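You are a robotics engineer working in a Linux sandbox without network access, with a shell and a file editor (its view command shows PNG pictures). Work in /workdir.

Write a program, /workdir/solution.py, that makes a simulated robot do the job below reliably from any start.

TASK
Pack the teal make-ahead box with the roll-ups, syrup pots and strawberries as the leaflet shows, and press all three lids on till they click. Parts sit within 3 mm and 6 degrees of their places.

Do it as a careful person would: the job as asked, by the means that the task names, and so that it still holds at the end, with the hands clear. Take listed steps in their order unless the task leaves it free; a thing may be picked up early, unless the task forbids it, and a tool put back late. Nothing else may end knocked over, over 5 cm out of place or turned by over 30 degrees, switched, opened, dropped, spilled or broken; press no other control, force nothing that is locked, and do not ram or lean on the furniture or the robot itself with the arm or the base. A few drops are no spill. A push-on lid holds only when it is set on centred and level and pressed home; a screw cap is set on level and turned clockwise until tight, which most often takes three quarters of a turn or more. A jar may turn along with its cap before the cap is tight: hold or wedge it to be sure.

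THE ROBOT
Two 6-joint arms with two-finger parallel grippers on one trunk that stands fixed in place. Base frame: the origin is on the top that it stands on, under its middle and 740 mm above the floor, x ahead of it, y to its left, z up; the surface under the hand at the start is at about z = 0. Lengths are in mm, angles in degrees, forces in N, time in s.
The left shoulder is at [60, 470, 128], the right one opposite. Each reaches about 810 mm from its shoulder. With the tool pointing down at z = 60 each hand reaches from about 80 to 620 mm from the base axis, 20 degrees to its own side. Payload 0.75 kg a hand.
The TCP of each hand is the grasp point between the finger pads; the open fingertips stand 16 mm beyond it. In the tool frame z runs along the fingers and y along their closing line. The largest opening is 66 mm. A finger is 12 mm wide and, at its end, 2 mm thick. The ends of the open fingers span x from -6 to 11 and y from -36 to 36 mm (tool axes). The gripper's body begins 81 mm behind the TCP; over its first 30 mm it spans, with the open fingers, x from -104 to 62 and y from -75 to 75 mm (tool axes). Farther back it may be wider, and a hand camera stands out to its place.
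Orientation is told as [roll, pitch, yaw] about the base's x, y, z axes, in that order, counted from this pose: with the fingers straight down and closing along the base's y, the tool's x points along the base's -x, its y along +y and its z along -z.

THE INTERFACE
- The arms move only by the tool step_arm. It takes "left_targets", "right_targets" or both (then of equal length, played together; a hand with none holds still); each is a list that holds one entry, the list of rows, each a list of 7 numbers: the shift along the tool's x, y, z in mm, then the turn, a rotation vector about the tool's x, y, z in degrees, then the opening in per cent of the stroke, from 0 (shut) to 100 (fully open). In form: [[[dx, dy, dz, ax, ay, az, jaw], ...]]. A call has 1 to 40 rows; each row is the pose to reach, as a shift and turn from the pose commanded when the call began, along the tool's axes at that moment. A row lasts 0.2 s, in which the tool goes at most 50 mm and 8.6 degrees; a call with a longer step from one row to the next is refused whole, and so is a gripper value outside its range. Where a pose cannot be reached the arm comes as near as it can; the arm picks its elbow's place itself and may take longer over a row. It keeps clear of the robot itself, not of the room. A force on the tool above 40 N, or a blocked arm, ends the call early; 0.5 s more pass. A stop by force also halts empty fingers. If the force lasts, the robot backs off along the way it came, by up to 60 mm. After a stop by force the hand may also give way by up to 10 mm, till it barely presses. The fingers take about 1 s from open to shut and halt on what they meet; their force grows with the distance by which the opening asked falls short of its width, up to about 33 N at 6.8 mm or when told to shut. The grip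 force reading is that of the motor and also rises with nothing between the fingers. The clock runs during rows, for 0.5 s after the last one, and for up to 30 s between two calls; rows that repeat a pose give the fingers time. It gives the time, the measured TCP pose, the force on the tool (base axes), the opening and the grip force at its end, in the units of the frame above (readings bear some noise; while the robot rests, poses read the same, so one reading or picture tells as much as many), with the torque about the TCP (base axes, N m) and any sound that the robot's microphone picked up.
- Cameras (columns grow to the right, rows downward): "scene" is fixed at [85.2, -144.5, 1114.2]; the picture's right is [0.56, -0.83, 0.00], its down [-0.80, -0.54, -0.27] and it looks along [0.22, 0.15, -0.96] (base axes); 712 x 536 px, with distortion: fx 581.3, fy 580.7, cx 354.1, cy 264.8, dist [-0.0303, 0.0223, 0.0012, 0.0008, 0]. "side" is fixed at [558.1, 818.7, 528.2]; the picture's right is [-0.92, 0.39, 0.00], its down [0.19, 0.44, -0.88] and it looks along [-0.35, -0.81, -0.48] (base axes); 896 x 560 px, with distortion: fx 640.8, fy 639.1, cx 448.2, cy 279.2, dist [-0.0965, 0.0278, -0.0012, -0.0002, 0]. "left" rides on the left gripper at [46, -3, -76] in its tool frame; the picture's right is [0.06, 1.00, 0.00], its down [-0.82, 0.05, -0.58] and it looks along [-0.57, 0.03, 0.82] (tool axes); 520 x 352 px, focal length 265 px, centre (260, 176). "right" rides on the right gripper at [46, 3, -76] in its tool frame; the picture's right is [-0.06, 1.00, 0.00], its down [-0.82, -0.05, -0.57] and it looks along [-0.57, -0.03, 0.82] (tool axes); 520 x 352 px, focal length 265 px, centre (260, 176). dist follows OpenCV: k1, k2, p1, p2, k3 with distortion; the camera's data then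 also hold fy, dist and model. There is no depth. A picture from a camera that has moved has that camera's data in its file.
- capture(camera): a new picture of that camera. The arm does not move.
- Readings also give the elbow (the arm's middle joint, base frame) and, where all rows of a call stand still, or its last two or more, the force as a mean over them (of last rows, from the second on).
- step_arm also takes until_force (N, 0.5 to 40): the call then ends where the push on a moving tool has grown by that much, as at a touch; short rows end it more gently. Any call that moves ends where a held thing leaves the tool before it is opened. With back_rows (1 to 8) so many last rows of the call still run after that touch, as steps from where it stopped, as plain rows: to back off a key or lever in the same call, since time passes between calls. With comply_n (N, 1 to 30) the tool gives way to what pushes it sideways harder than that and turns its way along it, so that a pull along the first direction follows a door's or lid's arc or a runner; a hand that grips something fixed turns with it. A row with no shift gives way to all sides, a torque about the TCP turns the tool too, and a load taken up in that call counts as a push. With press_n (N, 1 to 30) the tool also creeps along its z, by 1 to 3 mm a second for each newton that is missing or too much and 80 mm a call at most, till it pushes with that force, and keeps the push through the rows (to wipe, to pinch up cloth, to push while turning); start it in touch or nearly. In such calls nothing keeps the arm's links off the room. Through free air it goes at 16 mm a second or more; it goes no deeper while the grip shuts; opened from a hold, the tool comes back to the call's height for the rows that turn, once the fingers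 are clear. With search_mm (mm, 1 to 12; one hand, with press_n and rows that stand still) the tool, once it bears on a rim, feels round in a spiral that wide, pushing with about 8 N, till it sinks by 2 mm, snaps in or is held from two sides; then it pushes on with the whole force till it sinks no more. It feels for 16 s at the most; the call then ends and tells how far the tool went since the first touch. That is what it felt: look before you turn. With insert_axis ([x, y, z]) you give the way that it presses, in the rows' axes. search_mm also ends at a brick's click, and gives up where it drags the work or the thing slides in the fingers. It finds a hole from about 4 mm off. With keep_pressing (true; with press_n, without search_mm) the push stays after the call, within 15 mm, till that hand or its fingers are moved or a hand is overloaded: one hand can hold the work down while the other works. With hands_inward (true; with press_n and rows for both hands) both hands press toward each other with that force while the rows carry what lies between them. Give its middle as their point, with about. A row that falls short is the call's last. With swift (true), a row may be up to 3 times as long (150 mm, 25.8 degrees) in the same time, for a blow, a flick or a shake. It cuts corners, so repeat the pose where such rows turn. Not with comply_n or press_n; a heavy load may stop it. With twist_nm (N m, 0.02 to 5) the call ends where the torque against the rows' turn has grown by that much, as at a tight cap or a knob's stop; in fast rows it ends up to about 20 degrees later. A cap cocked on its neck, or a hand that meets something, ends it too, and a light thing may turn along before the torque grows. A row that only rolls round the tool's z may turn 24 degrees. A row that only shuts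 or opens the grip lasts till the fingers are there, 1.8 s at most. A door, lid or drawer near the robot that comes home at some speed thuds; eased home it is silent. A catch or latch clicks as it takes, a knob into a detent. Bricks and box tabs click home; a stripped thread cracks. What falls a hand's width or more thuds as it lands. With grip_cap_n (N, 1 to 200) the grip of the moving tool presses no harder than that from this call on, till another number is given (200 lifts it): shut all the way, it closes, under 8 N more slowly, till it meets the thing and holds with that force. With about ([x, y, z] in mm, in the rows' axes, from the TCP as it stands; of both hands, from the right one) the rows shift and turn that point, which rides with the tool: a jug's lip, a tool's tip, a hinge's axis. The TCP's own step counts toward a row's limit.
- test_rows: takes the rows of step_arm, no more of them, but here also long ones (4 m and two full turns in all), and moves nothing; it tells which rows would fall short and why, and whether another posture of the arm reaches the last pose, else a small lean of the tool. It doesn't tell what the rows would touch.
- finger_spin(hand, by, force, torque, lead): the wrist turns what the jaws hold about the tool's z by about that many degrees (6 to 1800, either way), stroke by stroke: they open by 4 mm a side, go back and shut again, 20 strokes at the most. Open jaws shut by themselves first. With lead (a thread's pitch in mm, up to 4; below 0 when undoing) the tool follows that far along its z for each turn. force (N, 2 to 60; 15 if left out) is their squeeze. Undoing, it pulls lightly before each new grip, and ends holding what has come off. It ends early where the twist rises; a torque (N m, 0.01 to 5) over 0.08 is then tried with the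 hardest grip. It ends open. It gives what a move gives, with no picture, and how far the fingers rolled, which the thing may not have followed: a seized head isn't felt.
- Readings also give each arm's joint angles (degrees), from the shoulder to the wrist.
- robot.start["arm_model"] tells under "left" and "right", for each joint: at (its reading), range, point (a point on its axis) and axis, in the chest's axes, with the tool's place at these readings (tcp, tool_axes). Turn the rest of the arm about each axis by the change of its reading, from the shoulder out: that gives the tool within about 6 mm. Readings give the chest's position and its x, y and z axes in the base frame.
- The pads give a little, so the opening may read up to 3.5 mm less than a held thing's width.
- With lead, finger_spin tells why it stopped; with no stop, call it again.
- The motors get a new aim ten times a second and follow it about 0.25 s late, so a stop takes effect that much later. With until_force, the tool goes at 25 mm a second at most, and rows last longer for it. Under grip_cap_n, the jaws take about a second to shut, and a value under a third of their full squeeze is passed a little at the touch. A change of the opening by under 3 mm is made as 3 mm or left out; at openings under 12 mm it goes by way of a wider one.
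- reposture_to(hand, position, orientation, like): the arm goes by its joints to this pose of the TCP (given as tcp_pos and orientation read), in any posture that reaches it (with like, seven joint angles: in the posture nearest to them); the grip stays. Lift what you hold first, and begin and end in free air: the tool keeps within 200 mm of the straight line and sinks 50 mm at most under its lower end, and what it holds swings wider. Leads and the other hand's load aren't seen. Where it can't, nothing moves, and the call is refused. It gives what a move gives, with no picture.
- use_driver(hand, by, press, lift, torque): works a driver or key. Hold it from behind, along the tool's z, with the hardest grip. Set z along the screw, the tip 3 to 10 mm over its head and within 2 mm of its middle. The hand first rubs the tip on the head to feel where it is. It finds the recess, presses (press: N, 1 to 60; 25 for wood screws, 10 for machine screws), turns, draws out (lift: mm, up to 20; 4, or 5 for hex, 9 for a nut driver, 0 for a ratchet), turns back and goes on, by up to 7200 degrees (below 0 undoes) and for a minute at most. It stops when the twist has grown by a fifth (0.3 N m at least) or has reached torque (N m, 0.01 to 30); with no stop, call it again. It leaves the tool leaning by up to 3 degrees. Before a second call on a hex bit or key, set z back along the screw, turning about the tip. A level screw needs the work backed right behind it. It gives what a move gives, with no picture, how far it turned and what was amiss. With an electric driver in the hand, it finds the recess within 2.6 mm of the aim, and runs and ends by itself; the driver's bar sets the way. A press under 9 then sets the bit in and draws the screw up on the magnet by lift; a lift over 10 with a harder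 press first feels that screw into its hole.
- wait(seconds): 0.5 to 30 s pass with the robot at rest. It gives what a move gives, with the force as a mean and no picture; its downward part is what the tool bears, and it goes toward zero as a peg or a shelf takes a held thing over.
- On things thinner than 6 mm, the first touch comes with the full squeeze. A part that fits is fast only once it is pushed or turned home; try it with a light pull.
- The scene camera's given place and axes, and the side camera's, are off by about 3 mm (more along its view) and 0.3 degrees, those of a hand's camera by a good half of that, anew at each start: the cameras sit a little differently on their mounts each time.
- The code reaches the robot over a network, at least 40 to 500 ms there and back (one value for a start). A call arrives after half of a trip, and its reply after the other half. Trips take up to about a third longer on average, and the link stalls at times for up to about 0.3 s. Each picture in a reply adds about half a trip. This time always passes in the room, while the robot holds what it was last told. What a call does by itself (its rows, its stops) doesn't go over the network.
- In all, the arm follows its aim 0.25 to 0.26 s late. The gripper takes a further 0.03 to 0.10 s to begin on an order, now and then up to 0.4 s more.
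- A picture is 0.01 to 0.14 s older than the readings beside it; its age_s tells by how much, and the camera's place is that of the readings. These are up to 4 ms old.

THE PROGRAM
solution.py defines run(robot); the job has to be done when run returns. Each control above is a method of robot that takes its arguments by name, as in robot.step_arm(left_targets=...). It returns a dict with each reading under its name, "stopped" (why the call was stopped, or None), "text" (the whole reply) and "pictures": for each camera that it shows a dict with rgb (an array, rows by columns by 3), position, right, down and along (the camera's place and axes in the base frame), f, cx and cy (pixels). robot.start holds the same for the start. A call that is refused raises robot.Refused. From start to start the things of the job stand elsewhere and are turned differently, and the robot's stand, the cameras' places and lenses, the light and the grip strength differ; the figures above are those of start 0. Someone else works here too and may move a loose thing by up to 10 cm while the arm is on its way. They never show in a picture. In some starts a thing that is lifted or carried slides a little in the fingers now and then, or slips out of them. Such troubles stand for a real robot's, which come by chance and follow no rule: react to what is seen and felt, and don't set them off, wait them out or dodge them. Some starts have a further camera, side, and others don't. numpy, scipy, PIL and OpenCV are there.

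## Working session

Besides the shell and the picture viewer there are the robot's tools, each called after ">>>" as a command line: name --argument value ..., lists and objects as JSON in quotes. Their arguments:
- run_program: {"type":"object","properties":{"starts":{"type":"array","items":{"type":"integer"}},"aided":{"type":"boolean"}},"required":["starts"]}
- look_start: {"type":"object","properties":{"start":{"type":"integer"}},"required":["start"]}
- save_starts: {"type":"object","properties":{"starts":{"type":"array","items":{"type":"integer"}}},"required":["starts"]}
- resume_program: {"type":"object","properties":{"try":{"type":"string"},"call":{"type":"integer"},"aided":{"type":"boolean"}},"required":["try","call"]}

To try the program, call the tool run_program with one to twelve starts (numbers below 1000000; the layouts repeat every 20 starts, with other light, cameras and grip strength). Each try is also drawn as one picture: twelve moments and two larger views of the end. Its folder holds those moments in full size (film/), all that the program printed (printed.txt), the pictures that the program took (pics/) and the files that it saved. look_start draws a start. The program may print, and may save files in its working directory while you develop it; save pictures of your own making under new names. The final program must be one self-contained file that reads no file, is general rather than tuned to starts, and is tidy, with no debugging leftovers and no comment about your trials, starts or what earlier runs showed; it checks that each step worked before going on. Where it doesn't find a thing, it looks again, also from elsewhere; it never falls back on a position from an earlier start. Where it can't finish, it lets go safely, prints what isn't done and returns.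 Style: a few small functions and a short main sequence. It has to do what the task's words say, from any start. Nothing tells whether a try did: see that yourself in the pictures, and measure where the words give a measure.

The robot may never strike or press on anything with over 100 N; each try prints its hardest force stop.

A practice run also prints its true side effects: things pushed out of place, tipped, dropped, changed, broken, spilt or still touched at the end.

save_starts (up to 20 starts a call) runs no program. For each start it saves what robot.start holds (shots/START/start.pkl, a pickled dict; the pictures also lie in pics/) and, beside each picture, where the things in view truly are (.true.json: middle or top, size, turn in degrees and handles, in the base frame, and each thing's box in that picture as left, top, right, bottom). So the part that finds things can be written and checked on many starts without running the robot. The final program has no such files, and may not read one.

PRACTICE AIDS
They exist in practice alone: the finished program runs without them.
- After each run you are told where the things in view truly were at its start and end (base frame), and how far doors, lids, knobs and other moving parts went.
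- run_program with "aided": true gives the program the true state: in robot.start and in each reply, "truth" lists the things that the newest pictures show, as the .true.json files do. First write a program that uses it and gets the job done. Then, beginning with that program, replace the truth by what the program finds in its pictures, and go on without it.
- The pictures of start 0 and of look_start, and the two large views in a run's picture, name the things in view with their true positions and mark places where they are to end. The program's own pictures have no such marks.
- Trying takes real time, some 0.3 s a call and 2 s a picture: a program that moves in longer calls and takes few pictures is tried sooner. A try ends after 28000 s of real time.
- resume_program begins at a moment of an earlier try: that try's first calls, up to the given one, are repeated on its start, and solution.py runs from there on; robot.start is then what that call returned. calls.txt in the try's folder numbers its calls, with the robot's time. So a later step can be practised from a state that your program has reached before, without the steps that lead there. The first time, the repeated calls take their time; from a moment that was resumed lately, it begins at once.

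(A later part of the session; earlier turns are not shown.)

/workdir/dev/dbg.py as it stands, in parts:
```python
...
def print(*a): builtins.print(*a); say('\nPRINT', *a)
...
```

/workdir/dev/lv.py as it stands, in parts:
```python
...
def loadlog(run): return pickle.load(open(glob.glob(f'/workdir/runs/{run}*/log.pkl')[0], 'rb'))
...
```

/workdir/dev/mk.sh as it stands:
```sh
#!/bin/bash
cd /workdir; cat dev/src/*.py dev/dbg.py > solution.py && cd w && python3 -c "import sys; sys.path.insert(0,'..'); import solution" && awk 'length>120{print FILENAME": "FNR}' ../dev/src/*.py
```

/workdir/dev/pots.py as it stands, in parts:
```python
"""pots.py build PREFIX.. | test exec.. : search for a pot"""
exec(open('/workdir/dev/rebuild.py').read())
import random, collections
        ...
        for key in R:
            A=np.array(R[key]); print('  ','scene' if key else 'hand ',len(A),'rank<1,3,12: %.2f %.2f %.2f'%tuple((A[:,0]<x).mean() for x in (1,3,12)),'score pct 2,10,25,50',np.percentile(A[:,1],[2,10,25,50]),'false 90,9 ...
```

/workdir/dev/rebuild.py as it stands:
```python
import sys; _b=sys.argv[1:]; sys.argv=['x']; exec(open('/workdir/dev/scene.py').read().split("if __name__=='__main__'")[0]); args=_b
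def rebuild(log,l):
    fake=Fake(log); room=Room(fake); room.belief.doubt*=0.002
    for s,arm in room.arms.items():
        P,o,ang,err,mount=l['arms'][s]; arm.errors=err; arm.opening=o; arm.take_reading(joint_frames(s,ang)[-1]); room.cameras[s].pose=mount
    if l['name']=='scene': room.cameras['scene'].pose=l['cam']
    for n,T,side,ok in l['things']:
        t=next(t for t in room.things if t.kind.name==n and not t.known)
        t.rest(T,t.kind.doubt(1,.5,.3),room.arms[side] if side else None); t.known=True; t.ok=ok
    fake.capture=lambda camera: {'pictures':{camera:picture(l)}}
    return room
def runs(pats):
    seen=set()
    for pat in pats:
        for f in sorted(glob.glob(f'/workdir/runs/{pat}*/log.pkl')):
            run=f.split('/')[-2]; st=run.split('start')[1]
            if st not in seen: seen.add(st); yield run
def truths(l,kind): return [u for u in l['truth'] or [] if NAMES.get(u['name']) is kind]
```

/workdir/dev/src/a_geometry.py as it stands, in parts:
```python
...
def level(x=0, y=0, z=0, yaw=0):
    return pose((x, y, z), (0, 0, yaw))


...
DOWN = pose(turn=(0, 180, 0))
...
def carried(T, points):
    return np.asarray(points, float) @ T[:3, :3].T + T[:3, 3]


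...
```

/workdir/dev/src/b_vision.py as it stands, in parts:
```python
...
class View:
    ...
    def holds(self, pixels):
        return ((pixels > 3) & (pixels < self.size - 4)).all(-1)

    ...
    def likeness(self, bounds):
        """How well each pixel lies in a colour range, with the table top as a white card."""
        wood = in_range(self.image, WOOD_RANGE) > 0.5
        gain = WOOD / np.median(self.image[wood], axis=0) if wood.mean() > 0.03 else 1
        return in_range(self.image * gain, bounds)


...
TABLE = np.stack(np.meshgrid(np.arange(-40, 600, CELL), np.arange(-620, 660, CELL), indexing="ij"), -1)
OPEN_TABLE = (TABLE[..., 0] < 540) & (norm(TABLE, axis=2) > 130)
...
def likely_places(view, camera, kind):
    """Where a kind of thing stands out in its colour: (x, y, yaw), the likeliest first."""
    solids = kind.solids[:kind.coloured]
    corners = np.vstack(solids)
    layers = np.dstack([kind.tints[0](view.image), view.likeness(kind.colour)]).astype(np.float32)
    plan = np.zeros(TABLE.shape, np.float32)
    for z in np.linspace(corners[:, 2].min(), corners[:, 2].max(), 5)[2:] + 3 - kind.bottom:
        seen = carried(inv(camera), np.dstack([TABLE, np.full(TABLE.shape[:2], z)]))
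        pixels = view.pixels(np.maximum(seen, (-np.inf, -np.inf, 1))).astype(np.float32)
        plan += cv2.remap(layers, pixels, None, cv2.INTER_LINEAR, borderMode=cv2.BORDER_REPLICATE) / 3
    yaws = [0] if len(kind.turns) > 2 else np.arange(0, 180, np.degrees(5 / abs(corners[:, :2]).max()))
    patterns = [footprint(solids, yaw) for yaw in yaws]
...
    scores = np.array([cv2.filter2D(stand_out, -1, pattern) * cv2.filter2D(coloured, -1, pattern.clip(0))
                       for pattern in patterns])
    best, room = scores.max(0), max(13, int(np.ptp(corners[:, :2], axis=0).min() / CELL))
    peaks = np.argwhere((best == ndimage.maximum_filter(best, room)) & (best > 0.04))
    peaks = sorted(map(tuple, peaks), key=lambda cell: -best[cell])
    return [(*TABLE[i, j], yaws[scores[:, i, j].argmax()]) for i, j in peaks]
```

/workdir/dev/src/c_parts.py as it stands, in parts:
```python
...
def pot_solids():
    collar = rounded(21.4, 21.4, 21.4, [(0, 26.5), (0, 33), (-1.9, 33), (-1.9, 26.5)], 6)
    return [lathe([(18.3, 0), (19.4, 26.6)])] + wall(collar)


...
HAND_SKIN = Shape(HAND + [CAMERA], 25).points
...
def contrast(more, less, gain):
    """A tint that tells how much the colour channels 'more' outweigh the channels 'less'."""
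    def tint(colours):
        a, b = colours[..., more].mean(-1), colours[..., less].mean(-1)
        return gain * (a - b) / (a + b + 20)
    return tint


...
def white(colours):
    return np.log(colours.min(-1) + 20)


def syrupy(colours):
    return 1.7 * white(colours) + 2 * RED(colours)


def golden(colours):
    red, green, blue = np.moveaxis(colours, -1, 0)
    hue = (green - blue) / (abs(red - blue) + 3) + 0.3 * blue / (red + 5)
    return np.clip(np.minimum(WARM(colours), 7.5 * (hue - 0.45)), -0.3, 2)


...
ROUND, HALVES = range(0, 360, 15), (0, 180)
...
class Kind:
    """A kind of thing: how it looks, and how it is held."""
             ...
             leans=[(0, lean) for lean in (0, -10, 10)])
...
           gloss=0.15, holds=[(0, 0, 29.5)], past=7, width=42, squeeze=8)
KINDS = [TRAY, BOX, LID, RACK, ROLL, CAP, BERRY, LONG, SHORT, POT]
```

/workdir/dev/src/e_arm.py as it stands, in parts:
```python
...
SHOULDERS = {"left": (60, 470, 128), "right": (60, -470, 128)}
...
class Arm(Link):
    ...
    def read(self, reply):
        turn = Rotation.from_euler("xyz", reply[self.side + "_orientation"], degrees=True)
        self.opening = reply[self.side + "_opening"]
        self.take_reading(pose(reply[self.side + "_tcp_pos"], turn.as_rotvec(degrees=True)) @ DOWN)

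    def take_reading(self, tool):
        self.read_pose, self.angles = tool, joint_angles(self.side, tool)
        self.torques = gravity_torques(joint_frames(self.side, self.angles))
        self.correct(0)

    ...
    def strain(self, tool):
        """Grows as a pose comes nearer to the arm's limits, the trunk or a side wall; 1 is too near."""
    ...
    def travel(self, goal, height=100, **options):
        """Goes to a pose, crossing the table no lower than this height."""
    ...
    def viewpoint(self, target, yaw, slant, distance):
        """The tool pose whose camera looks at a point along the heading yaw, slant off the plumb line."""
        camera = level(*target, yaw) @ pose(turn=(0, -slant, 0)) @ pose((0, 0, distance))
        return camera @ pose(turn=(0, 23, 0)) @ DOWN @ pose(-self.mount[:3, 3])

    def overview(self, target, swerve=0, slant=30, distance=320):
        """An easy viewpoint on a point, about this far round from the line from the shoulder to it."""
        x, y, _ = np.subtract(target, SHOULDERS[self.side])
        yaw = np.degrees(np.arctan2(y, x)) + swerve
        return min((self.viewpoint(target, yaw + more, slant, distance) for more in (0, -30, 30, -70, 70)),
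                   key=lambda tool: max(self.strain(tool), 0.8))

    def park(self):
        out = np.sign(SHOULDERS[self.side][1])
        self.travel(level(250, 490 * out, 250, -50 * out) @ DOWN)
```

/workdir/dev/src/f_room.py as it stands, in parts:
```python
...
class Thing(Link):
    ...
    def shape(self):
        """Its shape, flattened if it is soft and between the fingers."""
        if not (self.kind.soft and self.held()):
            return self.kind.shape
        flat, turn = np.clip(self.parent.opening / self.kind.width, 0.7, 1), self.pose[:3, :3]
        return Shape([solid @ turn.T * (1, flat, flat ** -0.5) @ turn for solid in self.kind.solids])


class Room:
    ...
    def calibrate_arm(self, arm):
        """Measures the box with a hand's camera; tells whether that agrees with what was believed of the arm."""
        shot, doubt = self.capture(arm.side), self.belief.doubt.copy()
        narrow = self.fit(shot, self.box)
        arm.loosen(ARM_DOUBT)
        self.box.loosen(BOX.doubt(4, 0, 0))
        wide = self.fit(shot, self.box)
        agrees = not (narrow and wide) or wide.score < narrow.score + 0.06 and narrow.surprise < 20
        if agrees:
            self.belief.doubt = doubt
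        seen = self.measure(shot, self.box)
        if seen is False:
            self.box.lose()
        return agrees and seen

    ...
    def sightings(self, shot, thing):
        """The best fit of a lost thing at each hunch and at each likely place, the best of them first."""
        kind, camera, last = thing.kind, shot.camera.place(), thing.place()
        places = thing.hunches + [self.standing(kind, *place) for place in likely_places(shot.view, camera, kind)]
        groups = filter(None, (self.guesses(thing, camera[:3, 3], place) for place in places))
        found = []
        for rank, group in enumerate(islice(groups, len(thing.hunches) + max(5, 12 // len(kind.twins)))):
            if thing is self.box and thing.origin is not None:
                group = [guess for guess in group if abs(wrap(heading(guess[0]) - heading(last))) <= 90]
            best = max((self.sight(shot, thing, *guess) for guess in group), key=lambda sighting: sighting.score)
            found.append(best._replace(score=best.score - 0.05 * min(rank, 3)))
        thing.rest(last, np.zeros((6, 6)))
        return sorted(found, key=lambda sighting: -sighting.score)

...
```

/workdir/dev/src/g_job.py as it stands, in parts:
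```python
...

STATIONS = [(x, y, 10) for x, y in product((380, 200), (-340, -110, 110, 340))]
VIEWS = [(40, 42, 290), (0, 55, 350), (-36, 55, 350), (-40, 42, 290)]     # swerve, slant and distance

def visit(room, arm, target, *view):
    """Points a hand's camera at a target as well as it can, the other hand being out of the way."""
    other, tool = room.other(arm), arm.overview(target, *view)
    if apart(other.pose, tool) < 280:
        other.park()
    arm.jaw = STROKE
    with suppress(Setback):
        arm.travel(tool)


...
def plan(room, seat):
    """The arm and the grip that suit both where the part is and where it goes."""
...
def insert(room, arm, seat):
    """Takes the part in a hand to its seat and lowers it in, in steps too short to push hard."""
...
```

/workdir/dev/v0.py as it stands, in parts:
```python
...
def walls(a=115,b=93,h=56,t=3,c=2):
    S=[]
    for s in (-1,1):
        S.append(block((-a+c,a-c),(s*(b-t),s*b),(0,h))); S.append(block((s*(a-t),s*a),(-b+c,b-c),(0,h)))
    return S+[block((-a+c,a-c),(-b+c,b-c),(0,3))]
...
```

```bash
cd /workdir && cat > w/e3.py <<'EOF'
import sys; sys.path.insert(0,'/workdir/dev'); from ed import *
sub('b_','np.dstack([kind.tints[0](view.image), view.likeness(kind.colour)])','np.dstack([view.likeness(kind.colour), *(tint(view.image) for tint in kind.tints)])')
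sub('b_','plan = np.zeros(TABLE.shape, np.float32)','plan = np.zeros((*TABLE.shape[:2], layers.shape[2]), np.float32)')
cut('b_','    stand_out, coloured =','    best, room =','''    stand_out = plan[..., :1] + plan[..., 1:]
    coloured = (plan[..., 0] + kind.gloss) * (view.holds(pixels) & OPEN_TABLE)
    scores = np.array([np.atleast_3d(cv2.filter2D(stand_out, -1, pattern)).max(-1)
                       * cv2.filter2D(coloured, -1, pattern.clip(0)) for pattern in patterns])
''')
cut('c_','def syrupy','def golden','''def bright(colours):
    return 2 * white(colours)


''')
sub('c_','''POT = Kind("syrup pot", 2, pot_solids(), [syrupy], ((10, 29), (0.45, 2), (40, 999)), turns=ROUND, axes=(2,),
           gloss=0.15,''','''POT = Kind("syrup pot", 2, pot_solids(), [contrast([0], [1], 5), bright], ((10, 29), (0.45, 2), (40, 999)),
           turns=ROUND, axes=(2,), gloss=0.15,''')
sub('f_','''        found = []
        for rank, group in enumerate(islice(groups, len(thing.hunches) + max(5, 12 // len(kind.twins)))):''','''        found, most = [], 50 if kind.gloss else max(5, 12 // len(kind.twins))
        for rank, group in enumerate(islice(groups, len(thing.hunches) + most)):''')
EOF
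python3 w/e3.py && dev/mk.sh; export OMP_NUM_THREADS=1; sed -i 's/for x in (1,3,12))/for x in (1,3,50))/; s/P\[:4\]/P[:50]/' dev/pots.py; (time python3 dev/pots.py test "FALSE=1") > w/o1.txt 2>&1 & python3 dev/recall.py test > w/o2.txt; wait; cat w/o1.txt w/o2.txt
```

```text
FALSE=1 [('029_start43', 57), ('029_start43', 66), ('028_start48', 24), ('028_start48', 26), ('026_start19', 99), ('026_start19', 99), ('025_start4', 99)]
   scene 76 rank<1,3,12: 0.80 0.86 0.93 score pct 2,10,25,50 [0.57 0.67 0.72 0.81] false 90,98,100 [0.6  0.62 0.62]
   hand  92 rank<1,3,12: 0.86 0.90 0.98 score pct 2,10,25,50 [0.68 0.81 0.91 0.96] false 90,98,100 [0.41 0.52 0.87]

real	3m59.618s
user	3m53.739s
sys	0m3.506s
box lid {'ok': 30}
rack {'ok': 21}
roll-up {'ok': 37, 'missed': 1}
pot lid {'ok': 37}
strawberry {'ok': 32, 'WRONG': 6}
long divider {'ok': 15, 'WRONG': 5}
short divider {'ok': 34, 'missed': 1, 'WRONG': 1}
syrup pot {'ok': 35}
(41, '026_start18', 24, 'short divider', 'missed', '', [243.0, -125.0, 27.0])
(51, '026_start19', 45, 'strawberry', 'WRONG', [261.0, 196.0, 6.0], [253.0, 185.0, 21.0])
(53, '026_start19', 22, 'long divider', 'WRONG', [294.0, -242.0, 4.0], [283.0, -260.0, 27.0])
(71, '026_start21', 26, 'short divider', 'WRONG', [245.0, -205.0, 4.0], [243.0, -225.0, 27.0])
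(108, '026_start5', 52, 'roll-up', 'missed', '', [486.0, 255.0, 22.0])
(112, '026_start5', 45, 'strawberry', 'WRONG', [250.0, 194.0, 6.0], [253.0, 185.0, 21.0])
(113, '026_start5', 151, 'strawberry', 'WRONG', [246.0, 261.0, 6.0], [253.0, 260.0, 21.0])
(161, '025_start4', 45, 'strawberry', 'WRONG', [259.0, 198.0, 6.0], [253.0, 185.0, 21.0])
(178, '025_start6', 22, 'long divider', 'WRONG', [101.0, -247.0, 0.0], [112.0, -264.0, 23.0])
(209, '025_start9', 22, 'long divider', 'WRONG', [281.0, -139.0, 4.0], [283.0, -160.0, 27.0])
(241, '024_start13', 45, 'strawberry', 'WRONG', [253.0, 192.0, 6.0], [253.0, 185.0, 21.0])
(256, '024_start17', 45, 'strawberry', 'WRONG', [256.0, 195.0, 6.0], [253.0, 185.0, 21.0])
(258, '024_start17', 22, 'long divider', 'WRONG', [207.0, -260.0, 0.0], [205.0, -293.0, 23.0])
(275, '024_start3', 22, 'long divider', 'WRONG', [286.0, -238.0, 4.0], [283.0, -260.0, 27.0])
205.73096823692322
```

```bash
cd /workdir && cat > w/e4.py <<'EOF'
import sys; sys.path.insert(0,'/workdir/dev'); from ed import *
sub('b_','np.dstack([view.likeness(kind.colour), *(tint(view.image) for tint in kind.tints)])','np.dstack([kind.tints[0](view.image), view.likeness(kind.colour)])')
sub('b_','plan = np.zeros((*TABLE.shape[:2], layers.shape[2]), np.float32)','plan = np.zeros(TABLE.shape, np.float32)')
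cut('b_','    stand_out = plan','    best, room =','''    stand_out, coloured = plan.sum(-1), (plan[..., 1] + kind.gloss) * (view.holds(pixels) & OPEN_TABLE)
    scores = np.array([cv2.filter2D(stand_out, -1, pattern) * cv2.filter2D(coloured, -1, pattern.clip(0))
                       for pattern in patterns])
''')
sub('f_','''        found, most = [], 50 if kind.gloss else max(5, 12 // len(kind.twins))
        for rank, group in enumerate(islice(groups, len(thing.hunches) + most)):''','''        found = []
        for rank, group in enumerate(islice(groups, len(thing.hunches) + max(5, 18 // len(kind.twins)))):''')
EOF
python3 w/e4.py; cat > dev/ov.py <<'EOF'
exec(open('/workdir/dev/rebuild.py').read())
log=loadlog('029_start43'); l=[l for l in log if l['kind']=='look'][8]; room=rebuild(log,l)
for x in (60,130,260,400,500):
    s=''
    for y in range(-560,561,140):
        arm=min(room.arms.values(),key=lambda a:a.strain(a.overview((x,y,10)))); T=arm.overview((x,y,10)); H=carried(T,HAND_SKIN)
        s+=' %s%.1f y%4.0f x%4.0f|'%(arm.side[0],arm.strain(T),abs(H[:,1]).max(),H[:,0].max())
    print('%3d'%x,s)
arm=room.arms['right']; arm.take_reading(level(148.4,-624.2,209.9,-145.5+180)@DOWN); print(abs(carried(arm.pose,HAND_SKIN)[:,1]).max())
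print(abs(carried(level(250,-490,250,50)@DOWN,HAND_SKIN)[:,1]).max())
EOF
python3 dev/ov.py; grep -h "miss" runs/02[5-9]*/trace.txt | awk '$3=="r"{gsub(/\(/,"",$4); if($5<m)m=$5} $3=="l"{if($5>M)M=$5} END{print m,M}'
```

```text
 60  r1.6 y 601 x  56| r1.5 y 535 x 243| r1.1 y 400 x  58| r0.6 y 260 x  58| l0.7 y 115 x 244| l0.5 y 255 x 244| l1.1 y 395 x 244| l1.5 y 541 x  57| l1.7 y 595 x 242|
130  r1.5 y 676 x 127| r1.7 y 603 x 242| r0.8 y 424 x 288| r0.6 y 236 x 120| r0.3 y 186 x 193| l0.5 y 275 x 302| l0.7 y 424 x 289| l1.8 y 605 x 242| l1.6 y 677 x 125|
260  r0.6 y 548 x 342| r0.6 y 606 x 328| r0.6 y 465 x 308| r0.8 y 312 x 282| r0.4 y 180 x 295| l0.8 y 313 x 282| l0.6 y 466 x 308| l0.6 y 608 x 328| l0.6 y 714 x 274|
400  r0.3 y 611 x 393| r0.3 y 517 x 391| r0.4 y 415 x 404| r0.3 y 291 x 414| l0.7 y 166 x 419| l0.3 y 292 x 413| l0.4 y 416 x 403| l0.4 y 517 x 389| l0.4 y 611 x 392|
500  r0.3 y 617 x 492| r0.3 y 513 x 490| r0.3 y 406 x 500| r0.6 y 284 x 509| l0.9 y 154 x 515| l0.5 y 285 x 508| l0.3 y 406 x 499| l0.3 y 513 x 488| l0.3 y 617 x 490|
698.0954383294122
559.0500136508055
-549.1 618.7
```

```bash
cd /workdir && cat > w/e5.py <<'EOF'
import sys; sys.path.insert(0,'/workdir/dev'); from ed import *
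cut('e_','    def overview(self','    def park','''    def overview(self, target, swerve=0, slant=30, distance=320):
        """An easy viewpoint on a point, about this far round from the line from the shoulder, and off side walls."""
        x, y, _ = np.subtract(target, SHOULDERS[self.side])
        yaws = np.degrees(np.arctan2(y, x)) + swerve + np.array([0, -30, 30, -70, 70, -110, 110])
        return min((self.viewpoint(target, yaw, slant, distance) for yaw in yaws),
                   key=lambda tool: max(self.strain(tool), 0.8) + (abs(carried(tool, HAND_SKIN)[:, 1]).max() > 575))

''')
sub('g_','''    with suppress(Setback):
        arm.travel(tool)
''','''    if arm.strain(tool) < 1.3:
        with suppress(Setback):
            arm.travel(tool)
''')
sub('g_','''STATIONS = [(x, y, 10) for x, y in product((380, 200), (-340, -110, 110, 340))]
''','''STATIONS = [(x, y, 10) for x, n in ((120, 2), (260, 3), (400, 3)) for y in 150 * np.arange(-n, n + 1)]
''')
sub('f_','wide.score < narrow.score + 0.06 and narrow.surprise < 20','wide.score < narrow.score + 0.13 and narrow.surprise < 20')
EOF
python3 w/e5.py; python3 dev/ov.py; for s in 41 46 50 52 53 54 55 56 57; do echo $s $(grep -o "CAL <[^>]*>" runs/029_start$s/trace.txt | awk '{split($3,a,"/"); split($4,b,"/"); printf "%s%s>%s(%s) ", substr($2,2,1), substr(a[2],2), substr(b[2],2), a[3]}'); done
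```

```text
 60  r0.9 y 680 x  58| r1.1 y 461 x  56| r0.8 y 316 x 241| r0.6 y 260 x  58| l0.7 y 115 x 244| l0.5 y 255 x 244| l0.8 y 315 x 242| l1.1 y 461 x  55| l0.9 y 681 x  57|
130  r1.6 y 563 x 264| r0.9 y 557 x 297| r0.8 y 424 x 288| r0.6 y 236 x 120| r0.3 y 186 x 193| l0.5 y 275 x 302| l0.7 y 424 x 289| l1.0 y 558 x 299| l1.6 y 562 x 265|
260  r0.6 y 548 x 342| r0.8 y 409 x 346| r0.6 y 465 x 308| r0.8 y 312 x 282| r0.4 y 180 x 295| l0.8 y 313 x 282| l0.6 y 466 x 308| l0.8 y 407 x 346| l0.6 y 547 x 342|
400  r0.3 y 574 x 410| r0.3 y 517 x 391| r0.4 y 415 x 404| r0.3 y 291 x 414| l0.7 y 166 x 419| l0.3 y 292 x 413| l0.4 y 416 x 403| l0.4 y 517 x 389| l0.4 y 573 x 409|
500  r0.6 y 551 x 558| r0.3 y 513 x 490| r0.3 y 406 x 500| r0.6 y 284 x 509| l0.9 y 154 x 515| l0.5 y 285 x 508| l0.3 y 406 x 499| l0.3 y 513 x 488| l0.6 y 549 x 557|
698.0954383294122
559.0500136508055
41 T.74>.74(1) F.68>.74(3) T.80>.80(0) T.78>.78(2) T.73>.74(7) T.77>.77(6) T.82>.84(6) T.82>.83(1) T.66>.67(8)
46 T.73>.73(2) T.69>.73(4) T.76>.76(10) T.73>.76(4) T.84>.83(3) F.83>.89(3) T.90>.90(1) T.76>.77(8) T.90>.90(6)
50 F.66>.74(1) T.65>.66(12) T.63>.66(5) T.63>.65(5) T.75>.75(4) T.69>.70(3) T.67>.69(0) T.75>.76(14)
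52 T.72>.71(1) F.57>.85(4) T.82>.83(0) T.65>.62(1) T.72>.72(2) T.79>.80(4) T.79>.83(4) T.76>.76(4) T.88>.87(4)
53 T.83>.83(1) T.81>.81(2) T.80>.80(0) T.60>.57(3) T.73>.73(3) F.31>.68(12) T.59>.58(1) T.70>.71(3) F.48>.74(8) T.66>.69(5) T.60>.61(2) T.65>.70(10)
54 T.73>.73(1) T.71>.71(6) T.71>.71(1) T.67>.69(2) T.67>.67(2) T.77>.78(4) T.74>.76(6) F.63>.77(25) T.75>.72(17) T.76>.79(2) T.78>.81(0)
55 T.77>.76(2) T.83>.83(8) T.85>.85(3) T.81>.83(3) F.61>.69(3) T.75>.79(19) T.75>.79(2) F.49>.61(6) F.17>.69(1) T.75>.77(5) T.78>.80(3) F.42>.62(7) F.21>.72(5) T.76>.79(3) T.78>.79(3) F.47>.63(6)
56 T.75>.75(1) T.83>.83(5) T.83>.82(1) T.83>.83(1) T.90>.90(5) T.83>.87(1) T.82>.87(0) T.81>.83(2)
57 T.89>.89(1) T.82>.82(1) T.83>.84(1) T.68>.71(1) T.74>.74(6) N.50>.53(17) F.52>.61(18) T.77>.77(6) T.68>.73(15) T.60>.56(2)
```

```bash
cd /workdir; wc -l dev/src/*.py; cat dev/src/f_room.py
```

```text
  171 dev/src/a_geometry.py
  191 dev/src/b_vision.py
  195 dev/src/c_parts.py
   70 dev/src/d_belief.py
  234 dev/src/e_arm.py
  241 dev/src/f_room.py
  494 dev/src/g_job.py
 1596 total


# ---------------------------------------------------------------- looking

Shot = namedtuple("Shot", "camera view hands")
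Sighting = namedtuple("Sighting", "score sure place doubt")


class Thing(Link):
    def __init__(self, belief, kind):
        super().__init__(belief, level(300, 0, -100), np.zeros((6, 6)), vague=kind.vague)
        self.kind, self.known = kind, False
        self.slacks = []          # covariances of what may befall it unseen, the likeliest first
        self.rough = False        # only the scene camera has told its place
        self.origin = None        # where it was taken from
        self.hunches = []         # poses at which to try it when it is lost
        self.tried = []           # the tool poses in which a hand has come for it in vain

    def rest(self, place, doubt, parent=None):
        """Takes it to stand free at about this place in the room."""
        self.restart(inv(parent.place()) @ place if parent else place, doubt, parent)
        self.slacks = [self.kind.doubt(5, 0, 0)]
        if self.kind is not BOX and not parent:
            self.slacks.append(self.kind.doubt(5, 4, 5))

    def lose(self):
        self.rest(self.place(), np.zeros((6, 6)))
        self.known = False

    def span_z(self):
        """The heights of its lowest and its highest point."""
        heights = carried(self.place(), np.vstack(self.kind.body.corners))[:, 2]
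        return heights.min(), heights.max()

    def covers(self, place):
        """Whether a place lies within its bounds, seen from above."""
        return (abs((inv(self.place()) @ place)[:2, 3]) < self.kind.body.bounds[-1, :2]).all()

    def overlaps(self, place, other):
        """Whether at this place its middle would be within the bounds of a thing that cannot bear it."""
        bearers = [TRAY] + [BOX, RACK] * (self.origin is not None) + [POT] * (self.kind is CAP)
        if self in other.ancestors() or other.kind in bearers and other.kind is not self.kind:
            return False
        middle, bounds = carried(inv(other.place()) @ place, self.kind.shape.bounds.mean(0)), other.kind.body.bounds
        return (abs(middle - bounds.mean(0)) < np.ptp(bounds, axis=0) / 2 + 2).all()

    def hold(self, arm, grip):
        """Takes it to be centred between the fingers, which have closed at about this grip."""
        kind, pinch = self.kind, adjoint(grip @ pose(PAD) @ level(z=-self.kind.past))
        off = twist(inv(arm.place()) @ self.place() @ grip) * (1, 0, 1, 0, 1, 0)
        doubt = variances(0.7, 0.2, 0.7, 0.4, 1, 0.3 if kind.squeeze > 10 else 1)
        self.restart(nudged(np.eye(4), off) @ inv(grip), pinch @ doubt @ pinch.T, arm)
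        self.tried = []
        self.slacks = [pinch @ variances(4.5, 0.3, 5.5, *np.multiply(kind.swing, k)) @ pinch.T for k in (1, 3)]

    def held(self):
        return isinstance(self.parent, Arm)

    def bears(self):
        return any(link.parent is self for link in self.belief.links)

    def shape(self):
        """Its shape, flattened if it is soft and between the fingers."""
        if not (self.kind.soft and self.held()):
            return self.kind.shape
        flat, turn = np.clip(self.parent.opening / self.kind.width, 0.7, 1), self.pose[:3, :3]
        return Shape([solid @ turn.T * (1, flat, flat ** -0.5) @ turn for solid in self.kind.solids])


class Room:
    """The robot, its cameras and the things round it."""

    def __init__(self, robot):
        self.robot, self.belief = robot, Belief()
        self.arms = {side: Arm(robot, side, self.belief) for side in SHOULDERS}
        self.cameras = {side: Link(self.belief, arm.mount, variances(2, 2, 2.5, 0.25, 0.25, 0.25), arm)
                        for side, arm in self.arms.items()}
        self.cameras["scene"] = Link(self.belief, View(robot.start["pictures"]["scene"]).told_pose,
                                     variances(0, 0, 10, 0, 0, 0))
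        self.things = [Thing(self.belief, kind) for kind in KINDS for _ in range(kind.count)]
        self.box = next(thing for thing in self.things if thing.kind is BOX)
        self.shots = {}           # the newest of each camera

    def other(self, arm):
        return next(other for other in self.arms.values() if other is not arm)

    def load(self, arm):
        return next((thing for thing in self.things if thing.parent is arm), None)

    def free_arms(self):
        return [arm for arm in self.arms.values() if not self.load(arm)]

    def clicked(self):
        return any(arm.clicked for arm in self.arms.values())

    def known(self, but=None):
        return [thing for thing in self.things if thing.known and thing is not but]

    def capture(self, name):
        view = View(self.robot.capture(camera=name)["pictures"][name])
        if name in self.arms:
            self.arms[name].take_reading(view.told_pose @ inv(self.arms[name].mount))
        hands = [(arm, Shape(both_fingers(FINGER, arm.opening) + HAND, 100)) for arm in self.arms.values()]
        self.shots[name] = Shot(self.cameras[name], view, hands)
        return self.shots[name]

    def calibrate_mount(self, side):
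        """The open fingers show how a hand's camera sits on its mount."""
        arm, shot = self.arms[side], self.capture(side)
        fingers = Link(self.belief, np.eye(4), np.zeros((6, 6)), arm)
        T, _, doubt = self.belief.between(shot.camera, fingers)
        fit = match(shot.view, Shape(both_fingers(FINGER_OUTLINE, arm.opening)), [black], T, doubt)
        if fit and fit.share > 0.6:
            self.belief.update(shot.camera, fingers, fit)

    def calibrate_arm(self, arm):
        """Measures the box with a hand's camera; tells whether that agrees with what was believed of the arm."""
        shot, doubt = self.capture(arm.side), self.belief.doubt.copy()
        narrow = self.fit(shot, self.box)
        arm.loosen(ARM_DOUBT)
        self.box.loosen(BOX.doubt(4, 0, 0))
        wide = self.fit(shot, self.box)
        agrees = not (narrow and wide) or wide.score < narrow.score + 0.13 and narrow.surprise < 20
        if agrees:
            self.belief.doubt = doubt
        seen = self.measure(shot, self.box)
        if seen is False:
            self.box.lose()
        return agrees and seen

    def fit(self, shot, thing, slack=0):
        back = inv(shot.camera.place())
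        covers = [(other.kind.body, back @ other.place(), 0.7) for other in self.known(but=thing)]
        covers += [(shape, back @ arm.place(), 1.0) for arm, shape in shot.hands]
        T, _, doubt = self.belief.between(shot.camera, thing)
        return match(shot.view, thing.shape(), thing.kind.tints, T, doubt + slack, covers)

    def measure(self, shot, thing, slacks=()):
        """True if a thing is seen, False if it is plainly missing, else None.

        It is taken to have moved within the first slack if that fits clearly better,
        and within a later one only if nothing else fits.
        """
        best, taken = self.fit(shot, thing), 0
        if best is None:
            return None
        seen = max(best.share, best.score) > 0.5 and best.surprise < 20
        for slack in slacks:
            fit = self.fit(shot, thing, slack)
            gain = fit and min(50, best.length / 3.3) * (fit.score - best.score) - (fit.surprise - best.surprise) / 2
            if fit and fit.share > 0.62 and fit.score > 0.5 and gain > 6:
                best, taken, seen = fit, slack, True
            if seen:
                break
        if not seen:
            return False if best.share < 0.35 and best.score < 0.5 else None
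        thing.loosen(taken + thing.rough * thing.kind.doubt(30, 0, 0))
        thing.rough = False
        self.belief.update(shot.camera, thing, best)
        return True

    def look(self, name, *focus):
        """Measures what a camera sees and seeks the lost things in focus; tells what was seen."""
        shot, seen = self.capture(name), {}
        for thing in sorted(self.known(), key=lambda t: (t is not self.box, t in focus[-1:], t not in focus)):
            if name in self.arms and thing.kind is not TRAY:
                seen[thing] = self.measure(shot, thing, thing.slacks if thing in focus else ())
        for thing in focus:
            if not thing.known:
                seen[thing] = self.seek(shot, thing)
        return seen

    def clearance(self, shape, T, but):
        """How near a shape at T comes to the things in the room."""
        gaps = [15]
        for thing in self.known(but):
            body, there = thing.kind.body, inv(thing.place()) @ T
            if but not in thing.ancestors():
                gaps += [body.gap(carried(there, shape.points)), shape.gap(carried(inv(there), body.points))]
        return min(gaps)

    def standing(self, kind, x, y, yaw):
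        """The pose of a thing that stands here on the table, a tray or the box."""
        floor = TRAY_FLOOR * any(other.kind is TRAY and other.covers(level(x, y)) for other in self.known())
        if self.box.known and self.box.covers(level(x, y)):
            floor = 49 if kind is LID else 4
        return level(x, y, floor * (1.7 if kind is ROLL else 1) - kind.bottom, yaw)

    def vacant(self, thing, place):
        return not any(thing.overlaps(place, other) for other in self.known())

    def guesses(self, thing, eye, place):
        """The poses, with their covariances, in which a thing would look from the point eye as it does at this place.

        What has been carried may have fallen on top of what the box holds.
        """
        kind = thing.kind
        options = [(place, kind.doubt(5, 2.5 if kind is ROLL else 0.4, 0.2))]
        taken = any(other.kind is kind and other.covers(place) for other in self.known())
        if thing.origin is not None and self.box.known and self.box.bears() and not taken:
            ray = eye - carried(place, kind.shape.bounds.mean(0))
            heaps = [pose(ray * height / ray[2]) @ place for height in (16, 32, 48)]
            options += [(heap, kind.doubt(5, 5, 8)) for heap in heaps if self.box.covers(heap)]
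        return [(guess @ level(yaw=twin), doubt) for (guess, doubt), twin in product(options, kind.twins)
                if self.vacant(thing, guess @ level(yaw=twin))]

    def sight(self, shot, thing, guess, doubt):
        """How well a lost thing fits near a guess."""
        thing.rest(guess, doubt)
        fit = self.fit(shot, thing)
        if fit is None:
            return Sighting(0, False, guess, doubt)
        place = shot.camera.place() @ fit.pose
        place = place if doubt[3, 3] > 1 else upright(place, guess[2, 3])
        vacant = self.vacant(thing, place)
        return Sighting(fit.score * vacant, vacant and max(fit.share, fit.score) > 0.55, place, doubt)

    def sightings(self, shot, thing):
        """The best fit of a lost thing at each hunch and at each likely place, the best of them first."""
        kind, camera, last = thing.kind, shot.camera.place(), thing.place()
        places = thing.hunches + [self.standing(kind, *place) for place in likely_places(shot.view, camera, kind)]
        groups = filter(None, (self.guesses(thing, camera[:3, 3], place) for place in places))
        found = []
        for rank, group in enumerate(islice(groups, len(thing.hunches) + max(5, 18 // len(kind.twins)))):
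            if thing is self.box and thing.origin is not None:
                group = [guess for guess in group if abs(wrap(heading(guess[0]) - heading(last))) <= 90]
            best = max((self.sight(shot, thing, *guess) for guess in group), key=lambda sighting: sighting.score)
            found.append(best._replace(score=best.score - 0.05 * min(rank, 3)))
        thing.rest(last, np.zeros((6, 6)))
        return sorted(found, key=lambda sighting: -sighting.score)

    def seek(self, shot, thing):
        """Takes a lost thing to be where it fits best, if it fits well enough."""
        best = next((sighting for sighting in self.sightings(shot, thing) if sighting.sure), None)
        if best is None:
            return False
        thing.rest(best.place, best.doubt, self.box if self.box.known and self.box.covers(best.place) else None)
        thing.known, thing.rough, thing.hunches = True, thing is not self.box, []
        if shot.camera.parent:
            self.measure(shot, thing)
        return True
```

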